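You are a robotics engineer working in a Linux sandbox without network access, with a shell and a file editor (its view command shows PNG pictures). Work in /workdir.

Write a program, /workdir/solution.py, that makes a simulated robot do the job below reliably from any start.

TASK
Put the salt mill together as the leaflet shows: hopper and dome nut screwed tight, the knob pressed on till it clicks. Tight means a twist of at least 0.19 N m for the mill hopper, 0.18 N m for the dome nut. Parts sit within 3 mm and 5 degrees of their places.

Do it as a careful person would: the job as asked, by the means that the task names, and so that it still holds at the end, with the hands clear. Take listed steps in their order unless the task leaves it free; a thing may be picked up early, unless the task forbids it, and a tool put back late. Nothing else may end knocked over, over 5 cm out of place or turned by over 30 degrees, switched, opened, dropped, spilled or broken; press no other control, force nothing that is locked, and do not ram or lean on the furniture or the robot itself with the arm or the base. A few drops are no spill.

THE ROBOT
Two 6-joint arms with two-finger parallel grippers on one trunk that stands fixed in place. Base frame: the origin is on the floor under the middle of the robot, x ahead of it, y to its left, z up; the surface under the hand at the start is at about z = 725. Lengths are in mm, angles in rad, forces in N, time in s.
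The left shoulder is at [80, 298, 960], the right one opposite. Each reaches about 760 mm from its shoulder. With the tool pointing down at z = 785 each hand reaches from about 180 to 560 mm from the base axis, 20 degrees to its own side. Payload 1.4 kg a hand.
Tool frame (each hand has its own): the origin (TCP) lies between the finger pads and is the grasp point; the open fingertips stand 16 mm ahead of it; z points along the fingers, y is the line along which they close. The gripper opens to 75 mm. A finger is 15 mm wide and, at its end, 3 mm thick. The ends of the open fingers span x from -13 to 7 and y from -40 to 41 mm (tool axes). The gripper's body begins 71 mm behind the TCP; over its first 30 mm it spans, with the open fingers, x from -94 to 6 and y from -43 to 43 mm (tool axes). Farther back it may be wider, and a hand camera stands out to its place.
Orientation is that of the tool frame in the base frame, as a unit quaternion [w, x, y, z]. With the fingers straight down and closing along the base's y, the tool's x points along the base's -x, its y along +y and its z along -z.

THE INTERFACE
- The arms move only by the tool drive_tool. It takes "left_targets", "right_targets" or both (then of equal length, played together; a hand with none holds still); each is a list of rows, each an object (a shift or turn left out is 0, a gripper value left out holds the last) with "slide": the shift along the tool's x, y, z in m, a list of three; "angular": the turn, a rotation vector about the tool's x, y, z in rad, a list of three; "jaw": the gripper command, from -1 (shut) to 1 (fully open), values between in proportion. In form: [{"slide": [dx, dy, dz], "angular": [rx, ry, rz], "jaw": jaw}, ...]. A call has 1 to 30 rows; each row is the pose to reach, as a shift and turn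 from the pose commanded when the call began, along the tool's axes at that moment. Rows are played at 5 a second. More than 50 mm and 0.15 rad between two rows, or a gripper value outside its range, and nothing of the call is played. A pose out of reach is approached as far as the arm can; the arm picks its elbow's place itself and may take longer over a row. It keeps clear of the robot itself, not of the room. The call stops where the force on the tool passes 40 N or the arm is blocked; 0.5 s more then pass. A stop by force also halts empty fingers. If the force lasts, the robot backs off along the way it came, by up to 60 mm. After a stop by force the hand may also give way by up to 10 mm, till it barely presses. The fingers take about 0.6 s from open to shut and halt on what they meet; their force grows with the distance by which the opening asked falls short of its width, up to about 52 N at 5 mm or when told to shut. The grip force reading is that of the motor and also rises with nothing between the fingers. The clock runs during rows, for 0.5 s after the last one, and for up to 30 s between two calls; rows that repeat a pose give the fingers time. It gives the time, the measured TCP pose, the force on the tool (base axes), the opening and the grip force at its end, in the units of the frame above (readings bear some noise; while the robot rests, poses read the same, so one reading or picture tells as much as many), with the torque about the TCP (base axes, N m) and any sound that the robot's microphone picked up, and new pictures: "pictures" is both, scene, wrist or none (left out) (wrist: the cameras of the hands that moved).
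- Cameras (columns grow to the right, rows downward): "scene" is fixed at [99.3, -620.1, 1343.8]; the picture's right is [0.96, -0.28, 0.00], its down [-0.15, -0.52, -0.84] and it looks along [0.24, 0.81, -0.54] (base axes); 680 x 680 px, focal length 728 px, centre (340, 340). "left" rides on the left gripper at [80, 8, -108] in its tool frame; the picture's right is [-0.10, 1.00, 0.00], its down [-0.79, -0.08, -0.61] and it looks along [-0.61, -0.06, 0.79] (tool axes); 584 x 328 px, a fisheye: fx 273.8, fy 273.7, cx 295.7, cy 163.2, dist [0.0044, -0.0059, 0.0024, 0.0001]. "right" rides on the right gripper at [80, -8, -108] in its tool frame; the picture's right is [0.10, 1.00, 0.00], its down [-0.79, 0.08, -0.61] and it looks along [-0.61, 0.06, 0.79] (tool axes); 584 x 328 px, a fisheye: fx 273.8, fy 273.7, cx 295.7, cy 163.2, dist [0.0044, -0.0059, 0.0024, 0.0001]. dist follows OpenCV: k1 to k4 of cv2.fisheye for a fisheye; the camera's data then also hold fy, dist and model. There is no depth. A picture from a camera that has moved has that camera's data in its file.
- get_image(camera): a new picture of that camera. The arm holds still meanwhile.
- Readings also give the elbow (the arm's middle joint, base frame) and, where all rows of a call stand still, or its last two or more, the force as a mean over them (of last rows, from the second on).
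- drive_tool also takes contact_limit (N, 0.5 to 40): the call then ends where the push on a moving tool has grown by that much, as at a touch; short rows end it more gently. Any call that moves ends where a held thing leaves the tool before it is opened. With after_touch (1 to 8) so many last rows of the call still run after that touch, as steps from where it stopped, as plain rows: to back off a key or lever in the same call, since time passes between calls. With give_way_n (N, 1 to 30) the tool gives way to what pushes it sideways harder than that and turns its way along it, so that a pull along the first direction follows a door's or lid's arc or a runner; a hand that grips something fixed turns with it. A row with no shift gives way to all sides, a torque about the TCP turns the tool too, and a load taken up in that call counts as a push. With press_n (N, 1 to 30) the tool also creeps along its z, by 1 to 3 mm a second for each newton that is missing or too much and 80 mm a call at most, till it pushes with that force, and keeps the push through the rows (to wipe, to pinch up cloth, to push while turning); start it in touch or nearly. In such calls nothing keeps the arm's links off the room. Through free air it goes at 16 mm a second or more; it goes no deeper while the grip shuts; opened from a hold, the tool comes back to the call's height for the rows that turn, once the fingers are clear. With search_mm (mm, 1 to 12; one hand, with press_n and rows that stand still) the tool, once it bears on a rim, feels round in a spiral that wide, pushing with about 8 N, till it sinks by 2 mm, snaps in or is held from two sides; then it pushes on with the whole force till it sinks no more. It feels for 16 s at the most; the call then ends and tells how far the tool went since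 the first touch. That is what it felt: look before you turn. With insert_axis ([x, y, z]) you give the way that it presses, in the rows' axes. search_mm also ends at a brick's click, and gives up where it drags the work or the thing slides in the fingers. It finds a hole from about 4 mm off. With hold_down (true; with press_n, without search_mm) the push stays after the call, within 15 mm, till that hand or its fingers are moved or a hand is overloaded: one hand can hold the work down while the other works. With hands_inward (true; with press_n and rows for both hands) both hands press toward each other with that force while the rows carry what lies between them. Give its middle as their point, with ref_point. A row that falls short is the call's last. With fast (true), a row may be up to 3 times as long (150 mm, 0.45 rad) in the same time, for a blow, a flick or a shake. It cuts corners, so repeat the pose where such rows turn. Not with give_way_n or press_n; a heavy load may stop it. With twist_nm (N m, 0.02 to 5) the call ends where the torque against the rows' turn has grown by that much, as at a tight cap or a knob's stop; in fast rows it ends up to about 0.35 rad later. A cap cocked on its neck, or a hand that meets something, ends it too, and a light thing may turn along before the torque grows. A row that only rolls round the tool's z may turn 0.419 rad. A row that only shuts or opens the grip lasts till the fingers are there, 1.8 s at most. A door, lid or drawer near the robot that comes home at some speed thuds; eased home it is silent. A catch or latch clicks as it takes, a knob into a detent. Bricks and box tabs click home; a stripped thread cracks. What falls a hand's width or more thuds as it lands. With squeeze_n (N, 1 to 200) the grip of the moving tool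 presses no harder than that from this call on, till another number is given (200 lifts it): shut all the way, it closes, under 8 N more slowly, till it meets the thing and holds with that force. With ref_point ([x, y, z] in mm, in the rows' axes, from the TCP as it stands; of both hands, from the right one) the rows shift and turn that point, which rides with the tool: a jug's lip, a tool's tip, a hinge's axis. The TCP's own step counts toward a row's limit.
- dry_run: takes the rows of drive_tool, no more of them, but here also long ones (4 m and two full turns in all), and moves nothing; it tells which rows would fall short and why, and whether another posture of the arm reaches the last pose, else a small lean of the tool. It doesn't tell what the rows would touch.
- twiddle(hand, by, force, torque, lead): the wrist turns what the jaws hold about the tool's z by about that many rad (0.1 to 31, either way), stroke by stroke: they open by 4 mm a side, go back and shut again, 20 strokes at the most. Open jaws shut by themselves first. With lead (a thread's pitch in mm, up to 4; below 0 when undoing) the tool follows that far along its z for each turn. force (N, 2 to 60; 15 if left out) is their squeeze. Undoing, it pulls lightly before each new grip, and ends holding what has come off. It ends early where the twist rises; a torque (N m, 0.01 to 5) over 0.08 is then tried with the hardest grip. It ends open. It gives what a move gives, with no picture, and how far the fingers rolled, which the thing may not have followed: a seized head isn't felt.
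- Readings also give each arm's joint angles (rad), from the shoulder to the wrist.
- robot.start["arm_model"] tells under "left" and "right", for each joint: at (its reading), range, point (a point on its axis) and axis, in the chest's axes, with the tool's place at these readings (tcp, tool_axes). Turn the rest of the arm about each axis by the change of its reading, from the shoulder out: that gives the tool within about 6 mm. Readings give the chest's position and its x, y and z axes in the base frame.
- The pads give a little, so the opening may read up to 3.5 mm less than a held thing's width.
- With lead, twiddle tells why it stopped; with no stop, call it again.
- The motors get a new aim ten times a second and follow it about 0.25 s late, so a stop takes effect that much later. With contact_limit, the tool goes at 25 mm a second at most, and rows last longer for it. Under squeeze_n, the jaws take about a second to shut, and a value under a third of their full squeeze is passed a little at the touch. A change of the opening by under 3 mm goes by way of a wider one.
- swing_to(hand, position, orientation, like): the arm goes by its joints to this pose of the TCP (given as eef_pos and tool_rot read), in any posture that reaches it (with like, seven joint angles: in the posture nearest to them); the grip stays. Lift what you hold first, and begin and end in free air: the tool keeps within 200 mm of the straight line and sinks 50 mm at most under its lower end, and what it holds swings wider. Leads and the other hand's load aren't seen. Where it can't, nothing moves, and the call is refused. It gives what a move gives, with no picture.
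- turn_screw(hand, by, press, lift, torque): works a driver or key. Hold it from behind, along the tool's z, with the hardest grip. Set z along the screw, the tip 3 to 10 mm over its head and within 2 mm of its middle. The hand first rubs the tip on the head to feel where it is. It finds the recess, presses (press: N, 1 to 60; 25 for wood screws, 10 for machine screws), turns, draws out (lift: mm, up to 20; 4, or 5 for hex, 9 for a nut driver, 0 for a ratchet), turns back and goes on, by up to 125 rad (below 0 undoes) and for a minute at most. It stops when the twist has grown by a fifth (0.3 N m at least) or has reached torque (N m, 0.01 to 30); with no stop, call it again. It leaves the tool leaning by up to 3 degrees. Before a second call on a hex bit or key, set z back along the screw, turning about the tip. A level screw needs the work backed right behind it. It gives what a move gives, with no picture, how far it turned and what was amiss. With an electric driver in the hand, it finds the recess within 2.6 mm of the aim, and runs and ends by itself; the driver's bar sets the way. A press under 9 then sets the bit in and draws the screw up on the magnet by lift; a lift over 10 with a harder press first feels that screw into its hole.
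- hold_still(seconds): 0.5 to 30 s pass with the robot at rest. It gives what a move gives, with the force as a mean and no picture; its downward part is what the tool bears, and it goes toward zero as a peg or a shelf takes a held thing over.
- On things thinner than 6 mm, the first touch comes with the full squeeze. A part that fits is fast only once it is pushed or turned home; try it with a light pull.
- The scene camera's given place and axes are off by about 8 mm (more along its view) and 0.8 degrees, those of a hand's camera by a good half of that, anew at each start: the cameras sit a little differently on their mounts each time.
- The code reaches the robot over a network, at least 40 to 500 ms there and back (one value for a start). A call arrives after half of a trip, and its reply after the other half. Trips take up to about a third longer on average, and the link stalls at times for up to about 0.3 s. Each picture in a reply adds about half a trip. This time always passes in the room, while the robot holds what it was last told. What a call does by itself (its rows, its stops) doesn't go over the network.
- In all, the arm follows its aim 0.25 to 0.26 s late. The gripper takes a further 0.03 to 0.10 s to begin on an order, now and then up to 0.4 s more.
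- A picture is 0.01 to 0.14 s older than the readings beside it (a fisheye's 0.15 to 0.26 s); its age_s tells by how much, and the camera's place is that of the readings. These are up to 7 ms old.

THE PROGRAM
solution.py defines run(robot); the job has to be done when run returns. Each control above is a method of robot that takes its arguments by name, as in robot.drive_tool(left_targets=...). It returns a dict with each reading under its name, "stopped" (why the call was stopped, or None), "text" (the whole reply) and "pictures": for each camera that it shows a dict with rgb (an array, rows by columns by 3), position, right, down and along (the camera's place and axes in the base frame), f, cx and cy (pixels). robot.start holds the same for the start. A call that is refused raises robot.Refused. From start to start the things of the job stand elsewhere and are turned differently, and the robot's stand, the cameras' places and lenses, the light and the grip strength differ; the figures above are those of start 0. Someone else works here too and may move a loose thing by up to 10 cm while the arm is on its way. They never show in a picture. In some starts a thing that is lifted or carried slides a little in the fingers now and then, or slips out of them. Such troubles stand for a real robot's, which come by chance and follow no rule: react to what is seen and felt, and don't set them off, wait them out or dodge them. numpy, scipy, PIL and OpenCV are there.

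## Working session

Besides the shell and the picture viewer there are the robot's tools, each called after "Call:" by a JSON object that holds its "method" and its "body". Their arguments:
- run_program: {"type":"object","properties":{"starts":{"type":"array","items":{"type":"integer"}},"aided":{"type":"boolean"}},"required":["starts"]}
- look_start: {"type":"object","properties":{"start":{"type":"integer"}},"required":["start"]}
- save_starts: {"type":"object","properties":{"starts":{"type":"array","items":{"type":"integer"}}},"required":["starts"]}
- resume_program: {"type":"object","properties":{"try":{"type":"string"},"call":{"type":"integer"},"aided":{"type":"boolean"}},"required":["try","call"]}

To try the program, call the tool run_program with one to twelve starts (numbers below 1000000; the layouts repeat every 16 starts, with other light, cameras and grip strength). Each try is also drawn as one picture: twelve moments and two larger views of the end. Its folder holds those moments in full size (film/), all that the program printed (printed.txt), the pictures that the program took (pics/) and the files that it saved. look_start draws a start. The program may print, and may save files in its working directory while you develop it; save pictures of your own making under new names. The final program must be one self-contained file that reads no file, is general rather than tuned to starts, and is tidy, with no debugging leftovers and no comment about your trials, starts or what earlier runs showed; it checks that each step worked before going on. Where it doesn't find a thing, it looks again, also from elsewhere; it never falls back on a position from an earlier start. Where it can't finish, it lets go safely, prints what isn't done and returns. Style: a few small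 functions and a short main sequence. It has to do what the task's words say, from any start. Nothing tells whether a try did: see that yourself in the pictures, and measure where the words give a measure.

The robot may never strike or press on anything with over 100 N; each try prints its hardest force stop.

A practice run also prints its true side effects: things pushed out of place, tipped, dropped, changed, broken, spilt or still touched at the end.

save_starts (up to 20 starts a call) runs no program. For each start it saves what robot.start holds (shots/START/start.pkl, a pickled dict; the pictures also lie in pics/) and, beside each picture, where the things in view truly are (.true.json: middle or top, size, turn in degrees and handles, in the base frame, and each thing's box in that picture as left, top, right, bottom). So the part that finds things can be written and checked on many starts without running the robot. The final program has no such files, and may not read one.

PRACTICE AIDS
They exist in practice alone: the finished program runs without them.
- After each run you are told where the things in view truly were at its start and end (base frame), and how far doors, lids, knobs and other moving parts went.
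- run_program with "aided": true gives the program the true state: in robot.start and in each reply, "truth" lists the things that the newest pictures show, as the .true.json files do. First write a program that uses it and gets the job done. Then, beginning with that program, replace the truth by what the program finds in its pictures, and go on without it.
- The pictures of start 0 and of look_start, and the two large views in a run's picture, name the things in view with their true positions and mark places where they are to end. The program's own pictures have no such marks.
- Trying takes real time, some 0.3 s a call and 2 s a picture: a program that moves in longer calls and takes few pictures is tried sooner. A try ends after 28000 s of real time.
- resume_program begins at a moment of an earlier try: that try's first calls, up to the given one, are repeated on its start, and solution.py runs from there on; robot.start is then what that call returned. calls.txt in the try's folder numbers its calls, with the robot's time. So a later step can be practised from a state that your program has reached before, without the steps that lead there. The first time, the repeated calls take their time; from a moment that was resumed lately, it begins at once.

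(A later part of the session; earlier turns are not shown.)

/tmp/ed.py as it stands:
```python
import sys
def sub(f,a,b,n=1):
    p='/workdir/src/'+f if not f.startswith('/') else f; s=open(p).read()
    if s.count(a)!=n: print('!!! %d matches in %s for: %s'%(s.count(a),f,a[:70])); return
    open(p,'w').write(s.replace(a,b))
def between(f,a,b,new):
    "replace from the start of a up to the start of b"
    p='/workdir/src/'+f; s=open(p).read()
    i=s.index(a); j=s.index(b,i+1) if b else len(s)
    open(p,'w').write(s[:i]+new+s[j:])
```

```bash
cd /workdir; cat tr.sh ed.py; ls runs | tail -30; for s in 45 50 51 55; do echo "== $s"; grep -E "pushed|gap |TROUBLE" runs/024_start$s/trace.txt | cut -c1-220; done
```

```text
#!/bin/bash
# tr.sh run [from call] [to call]
awk -v a=${2:-0} -v b=${3:-99999} '{n=substr($1,2)+0} /^\[/ {ok=(n>=a&&n<=b)} ok' /workdir/runs/$1/trace.txt | tr -s ' ' | sed "s/true//g; s/\.0\b//g; s/'//g; s/, /,/g; s/ [0-9]*s\]/]/"
def path(f): return f if f.startswith('/') else '/workdir/src/'+f+('' if f.endswith('.py') else '.py')
def sub(f,a,b,n=1):
    s=open(path(f)).read()
    if s.count(a)!=n: print('!!! %d matches in %s for: %s'%(s.count(a),f,a[:70])); return
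    open(path(f),'w').write(s.replace(a,b))
def between(f,a,b,new):
    "replace from the start of a up to the start of b"
    s=open(path(f)).read()
    i=s.index(a); j=s.index(b,i+1) if b else len(s)
    open(path(f),'w').write(s[:i]+new+s[j:])
021_start23
021_start24
021_start25
021_start26
021_start27
022_start16
023_start28
023_start29
023_start30
023_start31
023_start32
023_start33
023_start34
023_start36
023_start37
023_start39
023_start42
023_start43
024_start44
024_start45
024_start46
024_start47
024_start48
024_start49
024_start50
024_start51
024_start52
024_start53
024_start54
024_start55
== 45
[105 248s]    gap ['drawer'] [[0.66, 0.536], [0.66, 0.52], [0.66, 0.464], [0.67, 0.528]] true([379.0, 56.0] y-89.0 t4 z732.0)
[108 260s]    pushed ['drawer'] [-4.9, -5.7, -3.7] true([432.0, 55.0] y-90.0 t0 z737.0)
[111 263s]    gap ['drawer'] [[0.44, 0.12], [0.56, 0.057], [0.58, 0.007], [0.6, -0.001]] true([432.0, 55.0] y-90.0 t0 z737.0)
[128 300s] TROUBLE Trying to draw the base within reach: stopped in row 3 (left hand): the force on the tool passed its limit at 40 N (the readings are from after the stop); the commanded pose is now the measured one
[213 468s] TROUBLE Trying to put the burr ring in: no free way
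[693 1507s] TROUBLE Trying to see that the drawer has stayed home: no free way
[724 1573s] TROUBLE Trying to see that the drawer has stayed home: no free way
[752 1640s] TROUBLE Trying to see that the drawer has stayed home: no free way
[780 1704s] TROUBLE Trying to see that the drawer has stayed home: no free way
[780 1704s] TROUBLE Not done: see that the drawer has stayed home
== 50
[88 212s]    gap ['drawer'] [[0.57, 0.485], [0.65, 0.525], [0.66, 0.533], [0.66, 0.542]] true([528.0, 5.0] y-90.0 t5 z732.0)
[91 225s]    pushed ['drawer'] [-5.1, 10.6, -4.1] true([582.0, 5.0] y-90.0 t0 z737.0)
[94 228s]    gap ['drawer'] [[0.45, 0.019], [0.47, 0.183], [0.48, 0.067], [0.5, 0.012]] true([582.0, 5.0] y-90.0 t0 z737.0)
[205 429s] TROUBLE Trying to put the hopper on: the hopper is not where it was seen
[880 1538s]    gap ['drawer'] [[0.46, 0.129], [0.6, 0.022], [0.62, 0.015], [0.63, 0.03]] true([437.0, 5.0] y-88.0 t0 z737.0)
[883 1546s]    pushed ['drawer'] [-5.1, -2.3, -4.5] true([437.0, 5.0] y-88.0 t0 z737.0)
[886 1549s]    gap ['drawer'] [[0.41, 0.167], [0.52, 0.019], [0.58, 0.034], [0.58, 0.027]] true([437.0, 5.0] y-88.0 t0 z737.0)
[888 1554s]    gap ['drawer'] [[0.39, 0.135], [0.56, 0.036], [0.58, 0.028], [0.61, 0.02]] true([437.0, 5.0] y-88.0 t0 z737.0)
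[891 1562s]    pushed ['drawer'] [-5.1, -2.3, -3.6] true([437.0, 5.0] y-88.0 t0 z737.0)
[894 1565s]    gap ['drawer'] [[0.39, 0.139], [0.53, 0.02], [0.54, 0.026], [0.55, 0.034]] true([437.0, 5.0] y-88.0 t0 z737.0)
[896 1569s]    gap ['drawer'] [[0.39, 0.142], [0.54, 0.023], [0.55, 0.04], [0.56, 0.031]] true([437.0, 5.0] y-88.0 t0 z737.0)
[899 1577s]    pushed ['drawer'] [-5.1, -2.0, -4.2] true([437.0, 5.0] y-88.0 t0 z737.0)
[902 1580s]    gap ['drawer'] [[0.47, 0.173], [0.57, 0.037], [0.59, 0.03], [0.59, 0.022]] true([437.0, 5.0] y-88.0 t0 z737.0)
[902 1580s] TROUBLE Trying to see that the drawer has stayed home: the drawer does not go home
[936 1656s]    gap ['drawer'] [[0.43, 0.112], [0.43, 0.124], [0.65, 0.023], [0.67, 0.015]] true([437.0, 5.0] y-88.0 t0 z737.0)
[939 1664s]    pushed ['drawer'] [-5.5, 0.0, -2.3] true([437.0, 5.0] y-88.0 t0 z737.0)
[942 1666s]    gap ['drawer'] [[0.37, 0.141], [0.54, 0.018], [0.55, 0.086], [0.57, 0.026]] true([437.0, 5.0] y-88.0 t0 z737.0)
[944 1671s]    gap ['drawer'] [[0.45, 0.129], [0.6, 0.018], [0.61, 0.034], [0.61, 0.026]] true([437.0, 5.0] y-88.0 t0 z737.0)
[947 1679s]    pushed ['drawer'] [-5.5, -0.0, -3.0] true([437.0, 5.0] y-88.0 t0 z737.0)
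[950 1682s]    gap ['drawer'] [[0.43, 0.174], [0.52, 0.027], [0.53, 0.036], [0.58, 0.02]] true([437.0, 5.0] y-88.0 t0 z737.0)
== 51
[75 190s]    gap ['drawer'] [[0.62, 0.53], [0.62, 0.511], [0.64, 0.521], [0.67, 0.5]] true([431.0, 4.0] y-90.0 t4 z732.0)
[78 203s]    pushed ['drawer'] [-7.2, 6.9, -5.5] true([482.0, 4.0] y-90.0 t0 z737.0)
[81 206s]    gap ['drawer'] [[0.39, 0.095], [0.57, 0.02], [0.58, 0.014], [0.59, 0.076]] true([482.0, 4.0] y-90.0 t0 z737.0)
[83 212s]    gap ['drawer'] [[0.43, 0.158], [0.54, 0.023], [0.55, 0.015], [0.63, 0.078]] true([482.0, 4.0] y-90.0 t0 z737.0)
[86 223s]    pushed ['drawer'] [-6.5, 2.1, -3.3] true([482.0, 4.0] y-90.0 t0 z737.0)
[89 226s]    gap ['drawer'] [[0.52, 0.196], [0.53, 0.023], [0.54, 0.017], [0.58, 0.079]] true([482.0, 4.0] y-90.0 t0 z737.0)
[91 233s]    gap ['drawer'] [[0.42, 0.09], [0.57, 0.018], [0.58, 0.025], [0.59, 0.033]] true([482.0, 4.0] y-90.0 t0 z737.0)
[94 244s]    pushed ['drawer'] [-6.6, 0.9, -3.1] true([482.0, 4.0] y-90.0 t0 z737.0)
[97 247s]    gap ['drawer'] [[0.45, 0.159], [0.51, 0.023], [0.52, 0.016], [0.54, 0.078]] true([482.0, 4.0] y-90.0 t0 z737.0)
[97 247s] TROUBLE Trying to push the drawer home: the drawer does not go home
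[130 331s]    gap ['drawer'] [[0.27, 0.22], [0.52, 0.022], [0.54, 0.015], [0.64, 0.079]] true([482.0, 4.0] y-90.0 t0 z737.0)
[133 341s]    pushed ['drawer'] [-6.3, 1.1, -3.1] true([482.0, 4.0] y-90.0 t0 z737.0)
[136 344s]    gap ['drawer'] [[0.4, 0.152], [0.5, 0.023], [0.51, 0.016], [0.53, 0.078]] true([482.0, 4.0] y-90.0 t0 z737.0)
[138 350s]    gap ['drawer'] [[0.25, 0.23], [0.55, 0.022], [0.56, 0.015], [0.62, 0.078]] true([482.0, 4.0] y-90.0 t0 z737.0)
[141 360s]    pushed ['drawer'] [-6.2, 0.7, -2.8] true([482.0, 4.0] y-90.0 t0 z737.0)
[144 363s]    gap ['drawer'] [[0.44, 0.194], [0.49, 0.02], [0.51, 0.013], [0.6, 0.075]] true([482.0, 4.0] y-90.0 t0 z737.0)
[146 369s]    gap ['drawer'] [[0.28, 0.249], [0.54, 0.015], [0.55, 0.022], [0.6, 0.076]] true([482.0, 4.0] y-90.0 t0 z737.0)
[149 378s]    pushed ['drawer'] [-6.4, 1.1, -3.7] true([482.0, 4.0] y-90.0 t0 z737.0)
[152 380s]    gap ['drawer'] [[0.55, 0.199], [0.57, 0.022], [0.59, 0.015], [0.61, 0.077]] true([482.0, 4.0] y-90.0 t0 z737.0)
[152 380s] TROUBLE Trying to push the drawer home: the drawer does not go home
[185 462s]    gap ['drawer'] [[0.56, 0.02], [0.57, 0.011], [0.62, 0.08], [0.64, 0.075]] true([482.0, 4.0] y-90.0 t0 z737.0)
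[188 472s]    pushed ['drawer'] [-6.5, 0.8, -2.3] true([482.0, 4.0] y-90.0 t0 z737.0)
[191 475s]    gap ['drawer'] [[0.39, 0.111], [0.53, 0.024], [0.53, 0.018], [0.61, 0.079]] true([482.0, 4.0] y-90.0 t0 z737.0)
[193 482s]    gap ['drawer'] [[0.44, 0.089], [0.57, 0.031], [0.6, 0.015], [0.6, 0.023]] true([482.0, 4.0] y-90.0 t0 z737.0)
[196 493s]    pushed ['drawer'] [-6.3, 1.7, -2.5] true([482.0, 4.0] y-90.0 t0 z737.0)
[199 496s]    gap ['drawer'] [[0.49, 0.195], [0.57, 0.022], [0.58, 0.015], [0.6, 0.071]] true([482.0, 5.0] y-90.0 t0 z737.0)
[201 503s]    gap ['drawer'] [[0.42, 0.145], [0.53, 0.021], [0.56, 0.013], [0.63, 0.075]] true([482.0, 5.0] y-90.0 t0 z737.0)
[204 514s]    pushed ['drawer'] [-6.5, 1.5, -3.1] true([482.0, 5.0] y-90.0 t0 z737.0)
[207 517s]    gap ['drawer'] [[0.39, 0.166], [0.56, 0.023], [0.56, 0.017], [0.58, 0.081]] true([482.0, 5.0] y-90.0 t0 z737.0)
[207 517s] TROUBLE Trying to push the drawer home: the drawer does not go home
[240 601s]    gap ['drawer'] [[0.42, 0.147], [0.52, 0.022], [0.55, 0.014], [0.6, 0.078]] true([482.0, 5.0] y-90.0 t0 z737.0)
[243 612s]    pushed ['drawer'] [-6.5, 1.9, -3.1] true([482.0, 5.0] y-90.0 t0 z737.0)
[246 614s]    gap ['drawer'] [[0.44, 0.155], [0.52, 0.024], [0.55, 0.079], [0.55, 0.017]] true([482.0, 5.0] y-90.0 t0 z737.0)
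[764 1612s]    gap ['drawer'] [[0.49, 0.098], [0.58, 0.019], [0.59, 0.027], [0.59, 0.01]] true([438.0, 26.0] y-87.0 t0 z737.0)
[767 1620s]    pushed ['drawer'] [-5.9, -1.2, -2.7] true([438.0, 26.0] y-87.0 t0 z737.0)
[770 1623s]    gap ['drawer'] [[0.44, 0.152], [0.56, 0.08], [0.61, 0.014], [0.62, 0.022]] true([438.0, 26.0] y-87.0 t0 z737.0)
[772 1627s]    gap ['drawer'] [[0.45, 0.144], [0.55, 0.023], [0.57, 0.031], [0.58, 0.015]] true([438.0, 26.0] y-87.0 t0 z737.0)
[775 1636s]    pushed ['drawer'] [-5.5, -1.2, -2.8] true([439.0, 26.0] y-87.0 t0 z737.0)
[778 1638s]    gap ['drawer'] [[0.41, 0.156], [0.56, 0.077], [0.56, 0.012], [0.59, 0.019]] true([438.0, 26.0] y-87.0 t0 z737.0)
== 55
[89 220s]    gap ['drawer'] [[0.48, 0.674], [0.65, 0.607], [0.66, 0.623], [0.66, 0.615]] true([420.0, 55.0] y-91.0 t6 z730.0)
[92 234s]    pushed ['drawer'] [-5.6, -6.0, -3.8] true([482.0, 55.0] y-90.0 t0 z737.0)
[95 237s]    gap ['drawer'] [[0.5, 0.103], [0.57, 0.077], [0.58, 0.019], [0.59, 0.012]] true([482.0, 55.0] y-90.0 t0 z737.0)
[696 1354s]    gap ['drawer'] [[0.56, 0.105], [0.57, 0.021], [0.58, 0.014], [0.61, 0.027]] true([432.0, 14.0] y-87.0 t0 z737.0)
[699 1362s]    pushed ['drawer'] [-6.4, -1.4, -3.5] true([432.0, 14.0] y-87.0 t0 z737.0)
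[702 1365s]    gap ['drawer'] [[0.53, 0.014], [0.58, 0.104], [0.58, 0.021], [0.6, 0.078]] true([432.0, 14.0] y-87.0 t0 z737.0)
[704 1371s]    gap ['drawer'] [[0.48, 0.155], [0.53, 0.018], [0.54, 0.025], [0.56, 0.033]] true([432.0, 14.0] y-87.0 t0 z737.0)
[707 1380s]    pushed ['drawer'] [-6.0, -1.3, -3.3] true([432.0, 14.0] y-87.0 t0 z737.0)
[710 1382s]    gap ['drawer'] [[0.49, 0.104], [0.53, 0.014], [0.53, 0.022], [0.55, 0.028]] true([432.0, 14.0] y-87.0 t0 z737.0)
[712 1387s]    gap ['drawer'] [[0.44, 0.11], [0.56, 0.03], [0.57, 0.023], [0.58, 0.016]] true([432.0, 14.0] y-87.0 t0 z737.0)
[715 1396s]    pushed ['drawer'] [-5.8, -2.6, -3.9] true([432.0, 14.0] y-87.0 t0 z737.0)
[718 1399s]    gap ['drawer'] [[0.56, 0.029], [0.56, 0.106], [0.59, 0.017], [0.6, 0.023]] true([432.0, 14.0] y-87.0 t0 z737.0)
[718 1399s] TROUBLE Trying to see that the drawer has stayed home: the drawer does not go home
[751 1474s]    gap ['drawer'] [[0.52, 0.11], [0.57, 0.013], [0.6, 0.028], [0.6, 0.021]] true([432.0, 14.0] y-87.0 t0 z737.0)
[754 1482s]    pushed ['drawer'] [-5.9, -2.3, -1.7] true([432.0, 14.0] y-87.0 t0 z737.0)
[757 1485s]    gap ['drawer'] [[0.54, 0.107], [0.58, 0.024], [0.58, 0.081], [0.59, 0.017]] true([432.0, 14.0] y-87.0 t0 z737.0)
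```

```bash
cd /workdir; cat src/b_camera.py src/c_shapes.py
```

```text
# ---------------------------------------------------------------- hand cameras and calibration by sight

# An arm's errors: joint offsets (rad), sag (rad per N m), camera shift (mm) and camera turn (rad).
USUAL_ERRORS = np.r_[np.zeros(7), 0.0008, 0.001, 0.008, 0.01, np.zeros(7)]
ERROR_SPREAD = np.r_[0.03, 0.01, 0.01, 0.04, 0.04, 0.06, 1e-6, 0.0005, 0.001, 0.004, 0.005, 1e-6, 6, 4, 6, [0.006] * 3]
PLAY = np.array([0.0025, 0.002, 0.002, 0.0025, 0.003, 0.003])
SIFT = cv2.SIFT_create(contrastThreshold=0.012, enable_precise_upscale=True)


def camera_mount(side):
    along = unit(np.array([-0.6083, 0.0608 * SIGN[side], 0.7914]))
    right = unit(np.cross(along, -UP)) * -1
    return frame((79.6, -7.96 * SIGN[side], -107.6), np.array([right, np.cross(along, right), along]).T)


def true_joints(side, q, errors):
    return q + errors[:6] + errors[6:12] * gravity_torque(side, chain(side, q))


def finger_corners(opening, sign):
    tip = [(x, sign * (opening / 2 + y), 16) for x in (-6, 6) for y in (0, 3)]
    root = [(x, sign * (opening / 2 + y), -62) for x in (-90, 6) for y in (0, 24)]
    return np.array(tip + root, float)


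class View:
    """A picture of a hand camera, with the pose from which it was taken."""

    def __init__(self, side, picture, opening, lag, stand):
        self.side, self.rgb, self.opening, self.stand = side, picture["rgb"], opening, stand
        self.focal = np.array([picture["f"], picture["fy"]])
        self.centre = np.array([picture["cx"], picture["cy"]])
        self.bend = np.r_[np.array(picture["dist"])[::-1], 1.0]
        axes = Rotation.from_matrix(np.array([picture["right"], picture["down"], picture["along"]]).T).as_matrix()
        self.q = joints_for(side, frame(picture["position"], axes) @ inverse(camera_mount(side))) + lag
        self.load = gravity_torque(side, chain(side, self.q))
        self.play = np.zeros(6)
        self.place(USUAL_ERRORS)
        self.tones = cv2.GaussianBlur(np.sqrt(self.rgb.astype(np.float32) + 10), (0, 0), 0.6)
        self.free = self.free_of_hand()
        keys, words = SIFT.detectAndCompute(cv2.cvtColor(self.rgb, cv2.COLOR_RGB2GRAY), self.free)
        self.spots = np.array([key.pt for key in keys]).reshape(-1, 2)
        self.words = np.sqrt(words / words.sum(1, keepdims=True)) if keys else np.zeros((0, 128), np.float32)

    def place(self, errors):
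        """Sets the pose of hand and camera; returns its derivative by the arm's errors."""
        frames = self.stand @ chain(self.side, self.q + errors[:6] + errors[6:12] * self.load + self.play)
        self.hand, mount = frames[6], camera_mount(self.side)
        self.pose = self.hand @ frame(mount[:3, 3] + errors[12:15], rot(errors[15:]) @ mount[:3, :3])
        joints = jacobian(self.side, frames, self.pose[:3, 3])
        return np.hstack([joints, joints * self.load, np.kron(np.eye(2), self.hand[:3, :3])])

    def pixels(self, points):
        local = (points - self.pose[:3, 3]) @ self.pose[:3, :3]
        off = np.maximum(np.hypot(local[..., 0], local[..., 1]), 1e-9)
        angle = np.arctan2(off, local[..., 2])
        return local[..., :2] * (angle * np.polyval(self.bend, angle ** 2) / off)[..., None] * self.focal + self.centre

    def slopes(self, points):
        """Derivative of the pixels by the points."""
        return np.stack([self.pixels(points + 0.01 * step) - self.pixels(points) for step in np.eye(3)], -1) * 100

    def rays(self, pixels):
        flat = (pixels - self.centre) / self.focal
        angle = bent = np.linalg.norm(flat, axis=-1, keepdims=True)
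        for _ in range(3):
            angle = bent / np.polyval(self.bend, angle ** 2)
        return np.concatenate([unit(flat) * np.sin(angle), np.cos(angle)], -1) @ self.pose[:3, :3].T

    def shows(self, pixels):
        size = np.array(self.rgb.shape[1::-1])
        return (np.abs(pixels - size / 2) < size / 2 - 8).all(-1) & (np.linalg.norm(pixels - self.centre, axis=-1) < 275)

    def colour(self, points):
        """Median log of red and of blue over green at the points that are in view."""
        pixels = self.pixels(points)
        tones = self.tones[tuple(pixels[self.shows(pixels)].astype(int).T[::-1])]
        return np.median(2 * np.log(tones[:, ::2] / tones[:, 1:2]), 0) if len(tones) else np.zeros(2)

    def sees(self, points):
        """Which points are in the picture and clear of the hand."""
        pixels = self.pixels(points)
        seen = self.shows(pixels)
        seen[seen] = self.free[tuple(pixels[seen].astype(int).T[::-1])]
        return seen

    def cover(self, points, margin=0):
        """Mask of the convex hull of points."""
        mask = np.zeros(self.rgb.shape[:2], np.uint8)
        cv2.fillConvexPoly(mask, cv2.convexHull(np.round(self.pixels(points)).astype(np.int32)), 1)
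        return cv2.dilate(mask, np.ones((2 * margin + 1,) * 2, np.uint8))

    def free_of_hand(self, margin=12):
        rows, columns = np.indices(self.rgb.shape[:2])
        free = (np.hypot(columns - self.centre[0], rows - self.centre[1]) < 285).astype(np.uint8)
        body = [(x, y, -60) for x in (-90, 6) for y in np.linspace(-50, 50, 5)] + [(10, y, -100) for y in (-50, 50)]
        for corners in (finger_corners(self.opening, 1), finger_corners(self.opening, -1), body):
            free &= 1 - self.cover(apply(self.hand, corners), margin)
        return free


def alike(words, others, allowed=None):
    """Index pairs of features that clearly match each other."""
    distance = np.sqrt(np.maximum(2 - 2 * words @ others.T, 0))
    if min(distance.shape) < 2:
        return np.zeros(0, int), np.zeros(0, int)
    if allowed is not None:
        distance[~allowed] = 0.7
    best, (first, second) = distance.argmin(1), np.partition(distance, 1, 1)[:, :2].T
    good = np.nonzero((first < 0.75 * second) & (distance.argmin(0)[best] == np.arange(len(best))))[0]
    return good, best[good]


def tracks_in(views):
    """Features seen in three views or more, as rows of (track, view, feature)."""
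    starts = np.cumsum([0] + [len(view.spots) for view in views])
    links = []
    for i, j in combinations(range(len(views)), 2):
        a, b = alike(views[i].words, views[j].words)
        if len(a) >= 16:
            rays = [view.rays(view.spots[k]) @ view.pose[:3, :3] for view, k in ((views[i], a), (views[j], b))]
            _, fits = cv2.findEssentialMat(*[r[:, :2] / r[:, 2:] for r in rays], np.eye(3), cv2.RANSAC, 0.99, 0.004)
            if fits is not None and fits.sum() >= 14:
                links.append(np.c_[starts[i] + a, starts[j] + b][fits.ravel() > 0])
    links = np.vstack(links)
    _, track = connected_components(coo_matrix((np.ones(len(links)), links.T), (starts[-1],) * 2), directed=False)
    owner = np.searchsorted(starts, np.arange(starts[-1]), "right") - 1
    size = np.bincount(track)
    good = (size >= 3) & (np.bincount(np.unique(np.c_[track, owner], axis=0)[:, 0]) == size)
    keep = np.nonzero(good[track])[0]
    return np.unique(track[keep], return_inverse=True)[1], owner[keep], keep - starts[owner[keep]]


def sightings(view, points, spots, scale):
    """Robustly weighted pixel errors, with their derivatives by the points and by the camera's pose."""
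    miss = view.pixels(points) - spots
    weight = 2.5 / (1 + (miss ** 2).sum(1) / scale ** 2) ** (0.5 if scale > 1 else 1)
    by_point = view.slopes(points) * weight[:, None, None]
    by_pose = np.concatenate([-by_point, by_point @ skew(points - view.pose[:3, 3])], 2)
    return miss * weight[:, None], by_point, by_pose


class Sight:
    """Landmarks of the room, and the errors of both arms as their cameras reveal them."""

    def __init__(self, views):
        self.errors = {side: USUAL_ERRORS for side in SIGN}
        track, owner, feature = tracks_in(views)
        seen = [(track[owner == k], view.spots[feature[owner == k]]) for k, view in enumerate(views)]
        lines, ends = np.zeros((track.max() + 1, 3, 3)) + 1e-3 * np.eye(3), np.zeros((track.max() + 1, 3, 1))
        for view, (index, spots) in zip(views, seen):
            rays = view.rays(spots)
            across = np.eye(3) - rays[:, :, None] * rays[:, None, :]
            lines[index] += across
            ends[index] += across @ view.pose[:3, 3:]
        self.points = np.linalg.solve(lines, ends + 1e-3 * np.array([[500], [0], [TABLE]]))[..., 0]
        for step in range(22):
            spread = self.adjust(views, seen, max(0.8, 25 * 0.78 ** step))
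        self.spread = {side: spread[18 * k:18 * k + 18, 18 * k:18 * k + 18] for k, side in enumerate(SIGN)}
        self.remember(views, seen, [view.words[feature[owner == k]] for k, view in enumerate(views)])

    def adjust(self, views, seen, scale):
        """One step of bundle adjustment."""
        count, size = len(views), 36 + 6 * len(views)
        poses, pull = np.zeros((6 * count, 6 * count)), np.zeros(6 * count)
        points, drag = np.zeros((len(self.points), 3, 3)) + 1e-5 * np.eye(3), np.zeros((len(self.points), 3))
        mixed, by_error = np.zeros((len(self.points), 3, 6 * count)), np.zeros((6 * count, size))
        for k, (view, (index, spots)) in enumerate(zip(views, seen)):
            own, arm = slice(6 * k, 6 * k + 6), 18 * list(SIGN).index(view.side)
            by_error[own, arm:arm + 18] = view.place(self.errors[view.side])
            by_error[own, 36 + 6 * k:42 + 6 * k] = by_error[own, arm:arm + 6]
            miss, by_point, by_pose = sightings(view, self.points[index], spots, scale)
            poses[own, own] = np.einsum("nij,nik->jk", by_pose, by_pose)
            pull[own] = np.einsum("nij,ni->j", by_pose, miss)
            points[index] += by_point.transpose(0, 2, 1) @ by_point
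            drag[index] += np.einsum("nij,ni->nj", by_point, miss)
            mixed[index, :, own] = by_point.transpose(0, 2, 1) @ by_pose
        solved = np.linalg.solve(points, np.concatenate([mixed, drag[..., None]], 2))
        reduced = np.c_[poses, pull] - mixed.reshape(-1, 6 * count).T @ solved.reshape(-1, 6 * count + 1)
        prior = np.r_[ERROR_SPREAD, ERROR_SPREAD, np.tile(PLAY, count)] ** -2
        state = np.concatenate(list(self.errors.values()) + [view.play for view in views])
        spread = np.linalg.inv(by_error.T @ reduced[:, :-1] @ by_error + np.diag(prior))
        step = -spread @ (by_error.T @ reduced[:, -1] + prior * (state - np.r_[USUAL_ERRORS, USUAL_ERRORS, np.zeros(6 * count)]))
        self.points -= solved @ np.r_[by_error @ step, 1]
        self.errors = dict(zip(SIGN, (state + step)[:36].reshape(2, 18)))
        for view, play in zip(views, (state + step)[36:].reshape(-1, 6)):
            view.play = play
            view.place(self.errors[view.side])
        return spread

    def remember(self, views, seen, words):
        """Keeps the landmarks that are well placed, each with its looks from all views."""
        kept, firmness = [], np.zeros((len(self.points), 3, 3))
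        for view, (index, spots), word in zip(views, seen, words):
            good = np.linalg.norm(view.pixels(self.points[index]) - spots, axis=1) < 1.0
            slopes = view.slopes(self.points[index[good]])
            firmness[index[good]] += slopes.transpose(0, 2, 1) @ slopes
            kept.append((index[good], word[good]))
        index, word = map(np.concatenate, zip(*kept))
        firm = (np.linalg.eigvalsh(firmness)[:, 0] > 0.01) & (np.bincount(index, minlength=len(firmness)) >= 3)
        self.owner, self.words = index[firm[index]], word[firm[index]]

    def locate(self, view):
        """Finds a new view's true pose from the landmarks, and learns the arm's errors further."""
        errors, prior = self.errors[view.side], np.diag(np.r_[np.zeros(18), PLAY ** -2])
        prior[:18, :18] = np.linalg.inv(self.spread[view.side])
        view.place(errors)
        points = self.points[self.owner]
        distance = np.sqrt(np.maximum(2 - 2 * view.words @ self.words.T, 0))
        distance[cdist(view.spots, view.pixels(points)) > 14] = 1
        good = np.nonzero(distance.min(1) < 0.5)[0]
        points, spots, change = points[distance[good].argmin(1)], view.spots[good], np.zeros(24)
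        for scale in (8, 5, 3, 2, 1.2, 0.9, 0.9, 0.9):
            by_error = view.place(errors + change[:18])
            miss, _, by_pose = sightings(view, points, spots, scale)
            slopes = 0.5 * by_pose.reshape(-1, 6) @ np.c_[by_error, by_error[:, :6]]
            spread = np.linalg.inv(slopes.T @ slopes + prior)
            change -= spread @ (slopes.T @ miss.ravel() * 0.5 + prior @ change)
            view.play = change[18:]
        self.errors[view.side] = errors + change[:18]
        self.spread[view.side] = spread[:18, :18]
        view.place(self.errors[view.side])
        view.support = int((np.linalg.norm(view.pixels(points) - spots, axis=1) < 1.2).sum())
        return view


# ---------------------------------------------------------------- shapes

def pairs(curve):
    return np.stack([curve[:-1], curve[1:]], 1)


class Lathe:
    """A solid of revolution; its profile runs from the foot outward and up, as (radius, height)."""

    def __init__(self, profile, pose=np.eye(4), sharp=0.6):
        self.profile, self.pose, self.sharp = np.array(profile, float), pose, sharp
        (_, low), (radius, high) = self.profile.min(0), self.profile.max(0)
        self.corners = apply(pose, list(product((-radius, radius), (-radius, radius), (low, high))))
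        self.corner = np.array([0, low - 40])
        width, height = ((self.profile.max(0) + 40 - self.corner) * 4).astype(int)
        inside = np.zeros((height, width), np.uint8)
        cv2.fillPoly(inside, [np.round((self.profile - self.corner) * 4).astype(np.int32)], 1)
        self.field = (cv2.distanceTransform(1 - inside, cv2.DIST_L2, 5) - cv2.distanceTransform(inside, cv2.DIST_L2, 5)).T / 4

    def distance(self, points):
        local = apply(inverse(self.pose), points)
        cell = (np.stack([np.hypot(local[..., 0], local[..., 1]), local[..., 2]], -1) - self.corner) * 4 + 0.5
        near = np.clip(cell, 0, np.array(self.field.shape) - 1)
        return self.field[near[..., 0].astype(int), near[..., 1].astype(int)] + np.abs(cell - near).max(-1) / 4

    def edges(self, eye, step):
        """Short lines, as pairs of points, that show as edges from the eye: sharp rims and the outline."""
        eye, lines = apply(inverse(self.pose), eye), [np.zeros((0, 2, 3))]
        spokes = lambda angle, at: np.stack(np.broadcast_arrays(at[0] * np.cos(angle), at[0] * np.sin(angle), at[1]), -1)
        grazing = lambda at, way: at[0] * way[1] + (eye[2] - at[1]) * way[0]
        bearing, away = np.arctan2(eye[1], eye[0]), np.hypot(*eye[:2]) + 1e-6
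        ends = np.roll(self.profile, -1, 0)
        ways = unit(ends - self.profile)
        for start, end, way, before in zip(self.profile, ends, ways, np.roll(ways, 1, 0)):
            if start[0] > 0:
                angles = np.linspace(0, 2 * np.pi, int(6.3 * start[0] / step) + 6)
                facing = [away * np.cos(angles[1:] - angles[1] / 2) * w[1] > grazing(start, w) for w in (way, before)]
                lines.append(pairs(spokes(bearing + angles, start))[(facing[0] != facing[1]) | (way @ before < self.sharp)])
            if way[1] > 0.1:
                at = np.linspace(start, end, int(np.linalg.norm(end - start) / step) + 2).T
                side = grazing(at, way) / (away * way[1])
                if np.abs(side).max() < 1:
                    lines += [pairs(spokes(bearing + sign * np.arccos(side), at)) for sign in (-1, 1)]
        return apply(self.pose, np.vstack(lines))


class Hull:
    """A convex solid given by its corners."""

    def __init__(self, corners):
        self.corners = np.array(corners, float)
        hull = ConvexHull(self.corners)
        self.planes = np.unique(hull.equations.round(6), axis=0)
        self.lines = {tuple(sorted(np.delete(corner, k))) for face, corner in enumerate(hull.simplices) for k in range(3)
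                      if hull.equations[face, :3] @ hull.equations[hull.neighbors[face, k], :3] < 0.9}

    def distance(self, points):
        return (points @ self.planes[:, :3].T + self.planes[:, 3]).max(-1)

    def edges(self, eye, step):
        ends = [self.corners[list(line)] for line in self.lines]
        return np.vstack([pairs(np.linspace(a, b, int(np.linalg.norm(b - a) / step) + 2)) for a, b in ends])


def box(xs, ys, zs):
    return Hull(list(product(xs, ys, zs)))


def ring(inner, outer, low, high, pose=np.eye(4)):
    return Lathe([(inner, low), (outer, low), (outer, high), (inner, high)], pose)


def dome(radius, low, high):
    return [(radius * np.cos(a), low + (high - low) * np.sin(a)) for a in np.linspace(0, np.pi / 2, 7)[:-1]] + [(0, high)]


class Shape:
    """Several solids. tint is the log of red and of blue over green, compared with the table's."""

    def __init__(self, *solids, tint=None):
        self.solids, self.tint = solids, tint
        corners = np.vstack([solid.corners for solid in solids])
        self.low, self.high = corners.min(0), corners.max(0)
        self.middle, self.half = (self.low + self.high) / 2, (self.high - self.low) / 2
        scattered = np.random.default_rng(0).uniform(self.low, self.high, (3000, 3))
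        self.inside = scattered[self.distance(scattered, 1) < -0.5][:120]

    def distance(self, points, reach):
        nearest = (np.abs(points - self.middle) - self.half).max(-1)
        near = nearest < reach
        if near.any():
            nearest[near] = np.min([solid.distance(points[near]) for solid in self.solids], 0)
        return nearest


def distance_to(things, points, reach=1):
    """Distance of points from the nearest of things (pairs of shape and pose); it is exact within reach."""
    nearest = np.full(np.shape(points)[:-1], 999.0)
    for shape, pose in things:
        nearest = np.minimum(nearest, shape.distance(apply(inverse(pose), points), reach))
    return nearest


# Each part has its origin in the middle of its foot; the base's bay and the drawer's front face -x.
SHAPES = {
    "base": Shape(box((-57.2, 57.2), (-57.2, 57.2), (0, 11.3)), box((-44.6, 44.6), (29.4, 44.6), (11.3, 51)),
                  box((-44.6, 44.6), (-44.6, -29.4), (11.3, 51)), box((35, 44.6), (-29.4, 29.4), (11.3, 51)),
                  box((-44.6, 44.6), (-44.6, 44.6), (51, 65.5)), box((-49.6, 49.6), (-49.6, 49.6), (65.5, 71.3)),
                  Lathe([(18.2, 71.3), (24, 71.3), (24, 80.4), (22.7, 81.7), (19.5, 81.7), (18.2, 80.4)], sharp=0.8)),
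    "hopper": Shape(ring(25.1, 28.7, 0, 55), tint=(0.39, -0.35)),
    "drawer": Shape(box((-39, 39), (23, 28), (0, 36)), box((-39, 39), (-28, -23), (0, 36)), box((34, 39), (-23, 23), (0, 36)),
                    box((-39, 34), (-23, 23), (0, 4)), box((-45, -39), (-35, 35), (0, 42)),
                    Lathe([(0, 0), (2.5, 0), (2.5, 9), (8, 10), (8, 16), (5, 19), (0, 19)], frame((-45, 0, 21), turn(1, -np.pi / 2)))),
    "lid": Shape(Lathe([(6.8, 0), (24.3, 0), (24.3, 5), (28.8, 5), (28.8, 9), (13, 9), (13, 23.5), (6.8, 23.5)]), tint=(-0.26, 0.35)),
    "burr ring": Shape(ring(12.4, 17.7, 0, 19.5), tint=(-0.18, 0.24)),
    "collar": Shape(ring(5, 16.6, 0, 9), tint=(0.66, 0.32)),
    "crank": Shape(ring(4.4, 12.2, 0, 10), box((11, 77.5), (-6, 6), (0, 5)), ring(0, 3.2, 5, 20, frame((70, 0, 0))), tint=(-0.21, 0.39)),
    "spindle rest": Shape(box((-30, 30), (-30, 30), (0, 15.5)), tint=(-0.08, 0.05)),
    "spindle": Shape(Lathe([(0, 0), (2.5, 0), (2.5, 10), (11.5, 10), (6, 26), (6, 87.5), (4.4, 87.5), (4.4, 108.5), (2.9, 108.8), (2.9, 120.6), (0, 120.6)])),
    "dome nut": Shape(Lathe([(0, 0), (13.1, 0)] + dome(13.1, 10, 20)), tint=(0.02, -0.45)),
    "knob": Shape(Lathe([(0, 0), (10.6, 0), (13, 9), (14.5, 17)] + dome(14.8, 22, 34)), tint=(-0.07, 0.0)),
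}
FINGER = [(x, y, z) for z, xs, ys in ((16, (-3, 7), (0, 2)), (-55, (-70, 7), (0, 26))) for x in xs for y in ys]
FINGERS = {sign: Shape(Hull(np.array(FINGER) * [1, sign, 1])) for sign in (-1, 1)}
PALM = Shape(box((-94, 7), (-70, 70), (-110, -52)), box((-75, -13), (-31, 31), (-195, -110)))


def hand_shapes(pose, opening):
    return [(PALM, pose)] + [(FINGERS[sign], pose @ frame((0, sign * opening / 2, 0))) for sign in (-1, 1)]


# ---------------------------------------------------------------- fitting shapes to pictures

SIGHT_LINE = np.r_[1.2, 2.2, np.arange(3.5, 40, 2.5), np.arange(42, 150, 5)][:, None, None]


def edges_of(shape, pose, eye, step):
    return apply(pose, np.vstack([solid.edges(apply(inverse(pose), eye), step) for solid in shape.solids])).transpose(1, 0, 2)


def outline(things, view, others):
    """Points on the visible edges of things, with their pixels and the edges' normals there."""
    eye = view.pose[:3, 3]
    starts, ends = np.hstack([edges_of(shape, pose, eye, max(np.linalg.norm(eye - pose[:3, 3]) / 90, shape.half.min() / 7))
                              for shape, pose in things])
    points = (starts + ends) / 2
    pixels, along = view.pixels(points), view.pixels(ends) - view.pixels(starts)
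    seen = view.shows(pixels) & (np.linalg.norm(along, axis=1) > 0.8)
    line = points[seen] + SIGHT_LINE * unit(eye - points[seen])
    seen[seen] = ((distance_to(things + others, line) > -0.6).all(0)
                  & (distance_to(hand_shapes(view.hand, view.opening), line[2:]) > 0.7).all(0))
    return points[seen], pixels[seen], unit(along[seen]) @ [[0, 1], [-1, 0]]


def edge_strength(view, pixels, normals, reach):
    """How strongly the picture shows an edge at half-pixel steps along the normals, from 0 to 1."""
    offsets = np.arange(-2 * reach - 1, 2 * reach + 2)[:, None] / 2
    lines = [pixels[:, None] + offsets * normals[:, None] + side * normals[:, None, ::-1] * [1, -1] for side in (-1.2, 0, 1.2)]
    colours = sum(cv2.remap(view.tones, line.astype(np.float32), None, cv2.INTER_CUBIC) for line in lines) / 3
    change = np.linalg.norm(colours[:, 2:] - colours[:, :-2], axis=2)
    return change / (change + 0.5)


def fit(things, views, spread, others, pivot, axes=np.eye(3)):
    """Fits things as one body to the edges in views. spread is the uncertainty: 3 shifts along axes, 3 turns about pivot.

    The things may look a little wider than they are, and the later views may see them higher than the first.
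    Returns the body's motion, and the share of the expected edges that were found, less what chance would give.
    """
    spread = np.r_[np.maximum(spread, 1e-5), 1.2, 0.25 / max(12, *(shape.half[:2].min() for shape, _ in things))]
    motion, change, step, chance = np.eye(4), np.zeros(8), np.zeros(8), np.random.default_rng(0)
    for reach, scales in ((16, (1, 1, 0.5, 0.25, 0.1)), (8, (0.2, 0.1)), (4, ())):
        slopes, strengths = [], []
        for view in views:
            lift = UP * (view is not views[0])
            points, pixels, normals = outline([(shape, moved(motion @ pose, change[6] * lift)) for shape, pose in things], view, others)
            if len(points):
                across, spokes = np.einsum("ni,nij->nj", normals, view.slopes(points)), points - pivot - axes @ change[:3]
                slopes.append(np.c_[across @ axes, np.cross(spokes, across) @ axes, across @ lift, (spokes * across)[:, :2].sum(1)])
                strengths.append(edge_strength(view, pixels, normals, reach))
        if sum(map(len, slopes)) < 12:
            return np.eye(4), 0.0
        slopes, strengths = np.vstack(slopes), np.vstack(strengths)
        for scale in scales:
            tries = step + np.r_[np.zeros((1, 8)), chance.normal(size=(1200, 8))] * spread * scale
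            cells = np.clip(np.round(2 * (tries @ slopes.T + reach)), 0, 4 * reach).astype(int)
            scores = strengths[np.arange(len(slopes)), cells].mean(1) - 0.004 * (((change + tries) / spread) ** 2).sum(1)
            step = tries[scores.argmax()]
        step, share = snap(slopes, strengths, step, change, spread)
        change[:7], step[:7] = change[:7] + step[:7], 0
        motion = frame(pivot + axes @ change[:3], rot(axes @ change[3:6])) @ frame(-pivot)
    return motion, share


def snap(slopes, strengths, step, change, spread):
    """Refines a step of the pose so that each point falls on the nearest edge."""
    before, middle, after = strengths[:, :-2], strengths[:, 1:-1], strengths[:, 2:]
    peaks = np.where((middle > before) & (middle >= after), middle, 0)
    places = np.arange(middle.shape[1]) - middle.shape[1] // 2 + (after - before) / np.maximum(4 * middle - 2 * before - 2 * after, 1e-6)
    rows = np.arange(len(slopes))
    for width in (1.4, 1.0, 0.8, 0.7, 0.7):
        misses = places / 2 - (slopes @ step)[:, None]
        pulls = peaks ** 2 * np.exp(-0.5 * (misses / width) ** 2)
        miss, weight = misses[rows, pulls.argmax(1)], pulls.max(1) * 4
        step = step + np.linalg.solve(slopes.T @ (slopes * weight[:, None]) + np.diag(spread ** -2),
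                                      slopes.T @ (weight * miss) - (change + step) / spread ** 2)
    clear = peaks > 0.3
    return step, (clear & (np.abs(misses) < 0.8)).any(1).mean() - 1.6 * (clear & (np.abs(misses) > 0.8)).mean()
```

```bash
cd /workdir; cat nut.py; ./py nut.py '024_*' | cut -c1-330 | head -70
```

```text
from core import *
import re
def nut_log(run):
    L=open(f'runs/{run}/trace.txt').read().split('\n')
    ck=[int(l[1:].split()[0]) for l in L if 'CHECKPOINT put the dome nut on' in l or 'CHECKPOINT screw the dome' in l]
    notes={}
    for l in L:
        m=re.match(r"\[(\d+) .*(torque|stroke) \['dome nut', 'spindle', '\w+'\] (\S+) (\S+) (\S+)",l)
        if m: notes[int(m[1])]=(m[2],m[3],m[4],m[5])
    T={}; tot=0; prev=None; rows=[]
    for e in entries(run):
        if e['kind']!='call': continue
        T.update({t['name']:t for t in e['reply'].get('truth') or []})
        if len(ck) and ck[0]<=e['n']<=(ck+[9999])[1]:
            a=T['dome nut']['yaw']-T['mill crank']['yaw']
            if prev is not None: tot+=(prev-a+60)%360-60
            prev=a; rows.append((e['n'],tot,T['dome nut']['foot_top_z'][0],T['dome nut']['centre'][2],T['mill crank']['yaw'],T['dome nut']['tilt'],notes.get(e['n']),e['reply'].get('heard')))
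    return rows
if __name__=='__main__':
  for d in sorted(glob.glob('runs/'+sys.argv[1])):
    rows=nut_log(d[5:])
    if not rows: continue
    zs={}
    for r in rows: zs.setdefault(r[2],r[1])
    first=[r for r in rows if r[6] and r[6][0]=='torque']
    print(d[-2:],'z steps',{int(k):int(v) for k,v in zs.items()},'firm from',first[0][1] if first else None,'end',rows[-1][1],[r[7] for r in rows if r[7]])
    print('    ',' '.join('%d:%s'%(r[1],r[6][3] if r[6][0]=='stroke' else 'T'+r[6][1][:3]) for i,r in enumerate(rows) if r[6] and r[1]>1500 and (r[6][0]=='stroke' or not rows[i+1][6] or (not rows[i+7][6] if i+7<len(rows) else 0) and rows[i+6][6])))
44 z steps {902: 0, 901: 163, 900: 577, 899: 996, 898: 1272, 897: 1678, 896: 1948, 895: 2262} firm from 2207.0 end 2287.0 []
     1544:0.154 1678:0.154 1813:0.161 1948:0.161 2082:0.161 2206:0.593 2266:T0.8 2287:T1.1
45 z steps {902: 0, 901: 124, 900: 543, 899: 948, 898: 1353, 897: 1625, 896: 2027, 895: 2280} firm from 2220.0 end 2280.0 []
     1625:0.129 1757:0.129 1892:0.129 2027:0.129 2162:0.212 2219:0.689 2260:T0.7 2280:T1.1
46 z steps {902: 0, 901: 163, 900: 581, 899: 852, 898: 1301, 897: 1571, 896: 1975, 895: 2266} firm from 714.0 end 2305.0 []
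     1571:0.286 1704:0.377 1841:0.284 1975:0.276 2109:0.333 2231:0.7 2291:T0.9 2299:T0.9 2306:T1.0
47 z steps {902: 0, 901: 151, 900: 557, 899: 960, 898: 1231, 897: 1635, 896: 2040, 895: 2243} firm from 2243.0 end 2288.0 []
     1635:0.144 1771:0.143 1906:0.143 2040:0.143 2172:0.232 2243:0.143 2271:T0.8 2289:T1.2
48 z steps {902: 0, 901: 204, 900: 625, 899: 896, 898: 1301, 897: 1706, 896: 1976, 895: 2213} firm from 2213.0 end 2272.0 []
     1572:0.171 1706:0.182 1841:0.172 1976:0.172 2111:0.185 2213:0.8 2253:T0.9 2272:T1.1
49 z steps {902: 0, 901: 160, 900: 565, 899: 971, 898: 1241, 897: 1645, 896: 1937, 895: 2254} firm from 1912.0 end 2291.0 []
     1510:0.231 1645:0.224 1779:0.227 1910:0.402 1985:T0.3 2008:T0.3 2024:T0.2 2032:T0.2 2168:0.311 2239:0.8 2273:T0.8 2291:T1.2
50 z steps {902: 0, 901: 183, 900: 591, 899: 995, 898: 1265, 897: 1586, 896: 1944, 895: 2292} firm from 1393.0 end 2291.0 []
     1565:T0.3 1590:T0.3 1664:T0.3 1689:T0.3 1711:T0.2 1843:0.423 1916:T0.3 1941:T0.3 2015:T0.3 2040:T0.3 2109:T0.3 2124:T0.8 2198:T0.4 2216:T0.7 2271:T0.8 2292:T1.0
51 z steps {902: 0, 901: 185, 900: 604, 899: 882, 898: 1286, 897: 1691, 896: 1962, 895: 2300} firm from 2220.0 end 2301.0 []
     1557:0.217 1691:0.231 1826:0.231 1961:0.231 2096:0.222 2219:0.686 2278:T0.9 2300:T0.9 2299:T0.7 2301:T1.0
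52 z steps {902: 0, 901: 208, 900: 613, 899: 882, 898: 1287, 897: 1692, 896: 1962, 895: 2261} firm from 2218.0 end 2285.0 []
     1558:0.165 1692:0.168 1826:0.167 1962:0.165 2097:0.173 2218:0.667 2264:T0.8 2286:T1.0
54 z steps {902: 0, 901: 158, 900: 573, 899: 976, 898: 1248, 897: 1651, 896: 2057, 895: 2282} firm from 2187.0 end 2282.0 []
     1517:0.181 1651:0.181 1786:0.191 1921:0.181 2057:0.191 2186:0.417 2244:T0.8 2268:T0.8 2269:T0.6 2282:T1.2
55 z steps {902: 0, 901: 164, 900: 568, 899: 972, 898: 1242, 897: 1647, 896: 2052, 895: 2238} firm from 2183.0 end 2270.0 []
     1513:0.188 1647:0.188 1783:0.185 1917:0.185 2052:0.186 2183:0.417 2242:T0.9 2264:T1.0 2269:T1.0
```

```bash
cd /workdir; cat hop.py; ./py hop.py '024_*' | cut -c1-330 | head -40; for s in 44 46 48 55; do echo "== $s"; ./tr.sh 024_start$s | grep -E "rear" | cut -c1-200; done
```

```text
from core import *
import re
for d in sorted(glob.glob('runs/'+sys.argv[1])):
    run=d[5:]; L=open(f'runs/{run}/trace.txt').read().split('\n')
    ck=[int(l[1:].split()[0]) for l in L if 'CHECKPOINT put the hopper on' in l or 'CHECKPOINT screw the hopper' in l]
    notes={}
    for l in L:
        m=re.match(r"\[(\d+) .*(torque|stroke) \['hopper', 'spindle', '\w+'\] (\S+) (\S+) (\S+)",l)
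        if m: notes[int(m[1])]=(m[2],m[3],m[4],m[5])
    T={}; tot=0; prev=None; out=[]
    for e in entries(run):
        if e['kind']!='call': continue
        r=e['reply']; T.update({t['name']:t for t in r.get('truth') or []})
        if len(ck) and ck[0]<=e['n']<=(ck+[9999])[1]:
            a=T['mill hopper']['yaw']-T['salt mill base']['yaw']
            if prev is not None: tot+=(prev-a+60)%360-60
            prev=a; n=notes.get(e['n'])
            if n and tot>500: out.append('%d:%s'%(tot,'%.2f'%(float(n[3])*0.38) if n[0]=='stroke' else 'T%s(%.2f,b%d)'%(n[2][:4],max(r['left_torque'][2],r['right_torque'][2],key=abs),T['salt mill base']['yaw'])))
    print(d[-2:],' '.join(out),'end',tot)
44 556:0.13 695:0.34 708:-0.13 708:T0.29(0.35,b-86) 710:T0.36(0.36,b-86) 712:T0.37(0.42,b-86) 714:T0.41(0.44,b-86) end 714.0
45 555:0.14 689:0.26 705:-0.15 706:T0.27(0.33,b-90) 708:T0.26(0.34,b-90) 709:T0.34(0.39,b-90) 711:T0.37(0.41,b-90) 713:T0.4(0.41,b-90) end 713.0
46 555:0.14 693:0.16 707:-0.10 707:T0.23(0.32,b-89) 709:T0.27(0.37,b-89) 711:T0.32(0.43,b-89) 712:T0.36(0.40,b-89) 714:T0.37(0.47,b-89) 716:T0.38(0.41,b-89) end 716.0
47 558:0.27 694:0.30 705:-0.12 706:T0.22(0.32,b-91) 708:T0.26(0.33,b-91) 710:T0.27(0.34,b-91) 711:T0.37(0.38,b-91) 713:T0.40(0.43,b-91) end 713.0
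48 556:0.27 696:0.12 705:-0.15 705:T0.24(0.27,b-91) 707:T0.28(0.34,b-91) 709:T0.28(0.32,b-91) 711:T0.32(0.38,b-91) 713:T0.34(0.41,b-91) 715:T0.37(0.42,b-91) 717:T0.38(0.44,b-91) end 717.0
49 556:0.12 695:0.30 706:-0.12 706:T0.28(0.30,b-93) 708:T0.31(0.33,b-93) 710:T0.36(0.35,b-93) 712:T0.38(0.37,b-93) end 712.0
50 554:0.22 695:0.09 707:-0.11 708:T0.26(0.31,b-88) 709:T0.30(0.32,b-88) 711:T0.33(0.38,b-88) 713:T0.37(0.42,b-88) 715:T0.37(0.46,b-88) 717:T0.36(0.41,b-88) 719:T0.40(0.43,b-88) end 719.0
51 558:0.15 696:0.30 706:-0.14 707:T0.27(0.32,b-87) 708:T0.37(0.34,b-87) 710:T0.39(0.41,b-87) end 710.0
52 558:0.14 696:0.30 707:0.03 707:T0.24(0.33,b-89) 709:T0.28(0.33,b-89) 711:T0.28(0.38,b-89) 713:T0.35(0.38,b-89) 715:T0.39(0.40,b-89) end 715.0
53  end 0
54 546:0.27 683:0.21 707:-0.04 708:T0.26(0.30,b-93) 710:T0.28(0.38,b-93) 711:T0.38(0.37,b-93) end 711.0
55 552:0.30 693:0.30 706:-0.14 706:T0.29(0.30,b-87) 708:T0.35(0.33,b-87) 710:T0.4(0.37,b-87) end 710.0
== 44
[93] rear [drawer] -1 [-53,1.8,13.7] ([447,0] y-83 t1 z737)
[94] rear [drawer] -1 [-36.8,1.2,16.5] ([463,-1] y-83 t1 z739)
[95] rear [drawer] -1 [-38.7,-1,15.9] ([462,-2] y-81 t2 z739)
[96] rear [drawer] -1 [-32.2,0.2,13.9] ([468,0] y-84 t2 z737)
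[97] rear [drawer] -1 [-19.5,-0,13.4] ([480,5] y-91 t1 z737)
== 46
[79] rear [drawer] -1 [-54.6,2.9,13.7] ([445,51] y-82 t1 z737)
[80] rear [drawer] -1 [-42.2,3.3,14.3] ([457,51] y-82 t2 z737)
[81] rear [drawer] -1 [-43.9,-2.2,14.9] ([457,47] y-81 t1 z738)
[82] rear [drawer] -1 [-33.6,0.2,14.5] ([466,50] y-83 t2 z737)
[83] rear [drawer] -1 [-17.7,-0.4,16.2] ([481,54] y-90 t1 z739)
== 48
[87] rear [drawer] -1 [-53.2,1.8,12.5] ([346,49] y-81 t1 z737)
[88] rear [drawer] -1 [-41.4,5.3,12.5] ([358,51] y-81 t2 z737)
[89] rear [drawer] -1 [-42,-1.1,14.4] ([358,47] y-80 t1 z739)
[90] rear [drawer] -1 [-34.7,1.2,12.8] ([364,49] y-83 t3 z737)
[91] rear [drawer] -1 [-29.1,2.1,12.2] ([369,55] y-90 t3 z737)
[97] rear [drawer] 1 [-54,-3.1,12.2] ([345,58] y-98 t1 z737)
[98] rear [drawer] 1 [-41.1,-1.4,12.5] ([358,60] y-99 t2 z737)
[99] rear [drawer] 1 [-40.2,1.8,12.5] ([359,63] y-99 t1 z737)
[100] rear [drawer] 1 [-28.7,0.5,12.4] ([370,60] y-97 t1 z737)
[101] rear [drawer] 1 [-15.6,1.3,13.5] ([383,55] y-90 t1 z738)
== 55
[78] rear [drawer] -1 [-52.8,3.1,13.6] ([397,50] y-82 t1 z737)
[79] rear [drawer] -1 [-35.9,1.7,14.4] ([414,49] y-82 t1 z738)
[80] rear [drawer] -1 [-39,-0.2,15.3] ([412,48] y-81 t1 z739)
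[81] rear [drawer] -1 [-34,0.8,13.8] ([416,50] y-84 t2 z737)
[82] rear [drawer] -1 [-28,1.7,12.4] ([422,56] y-91 t3 z737)
```

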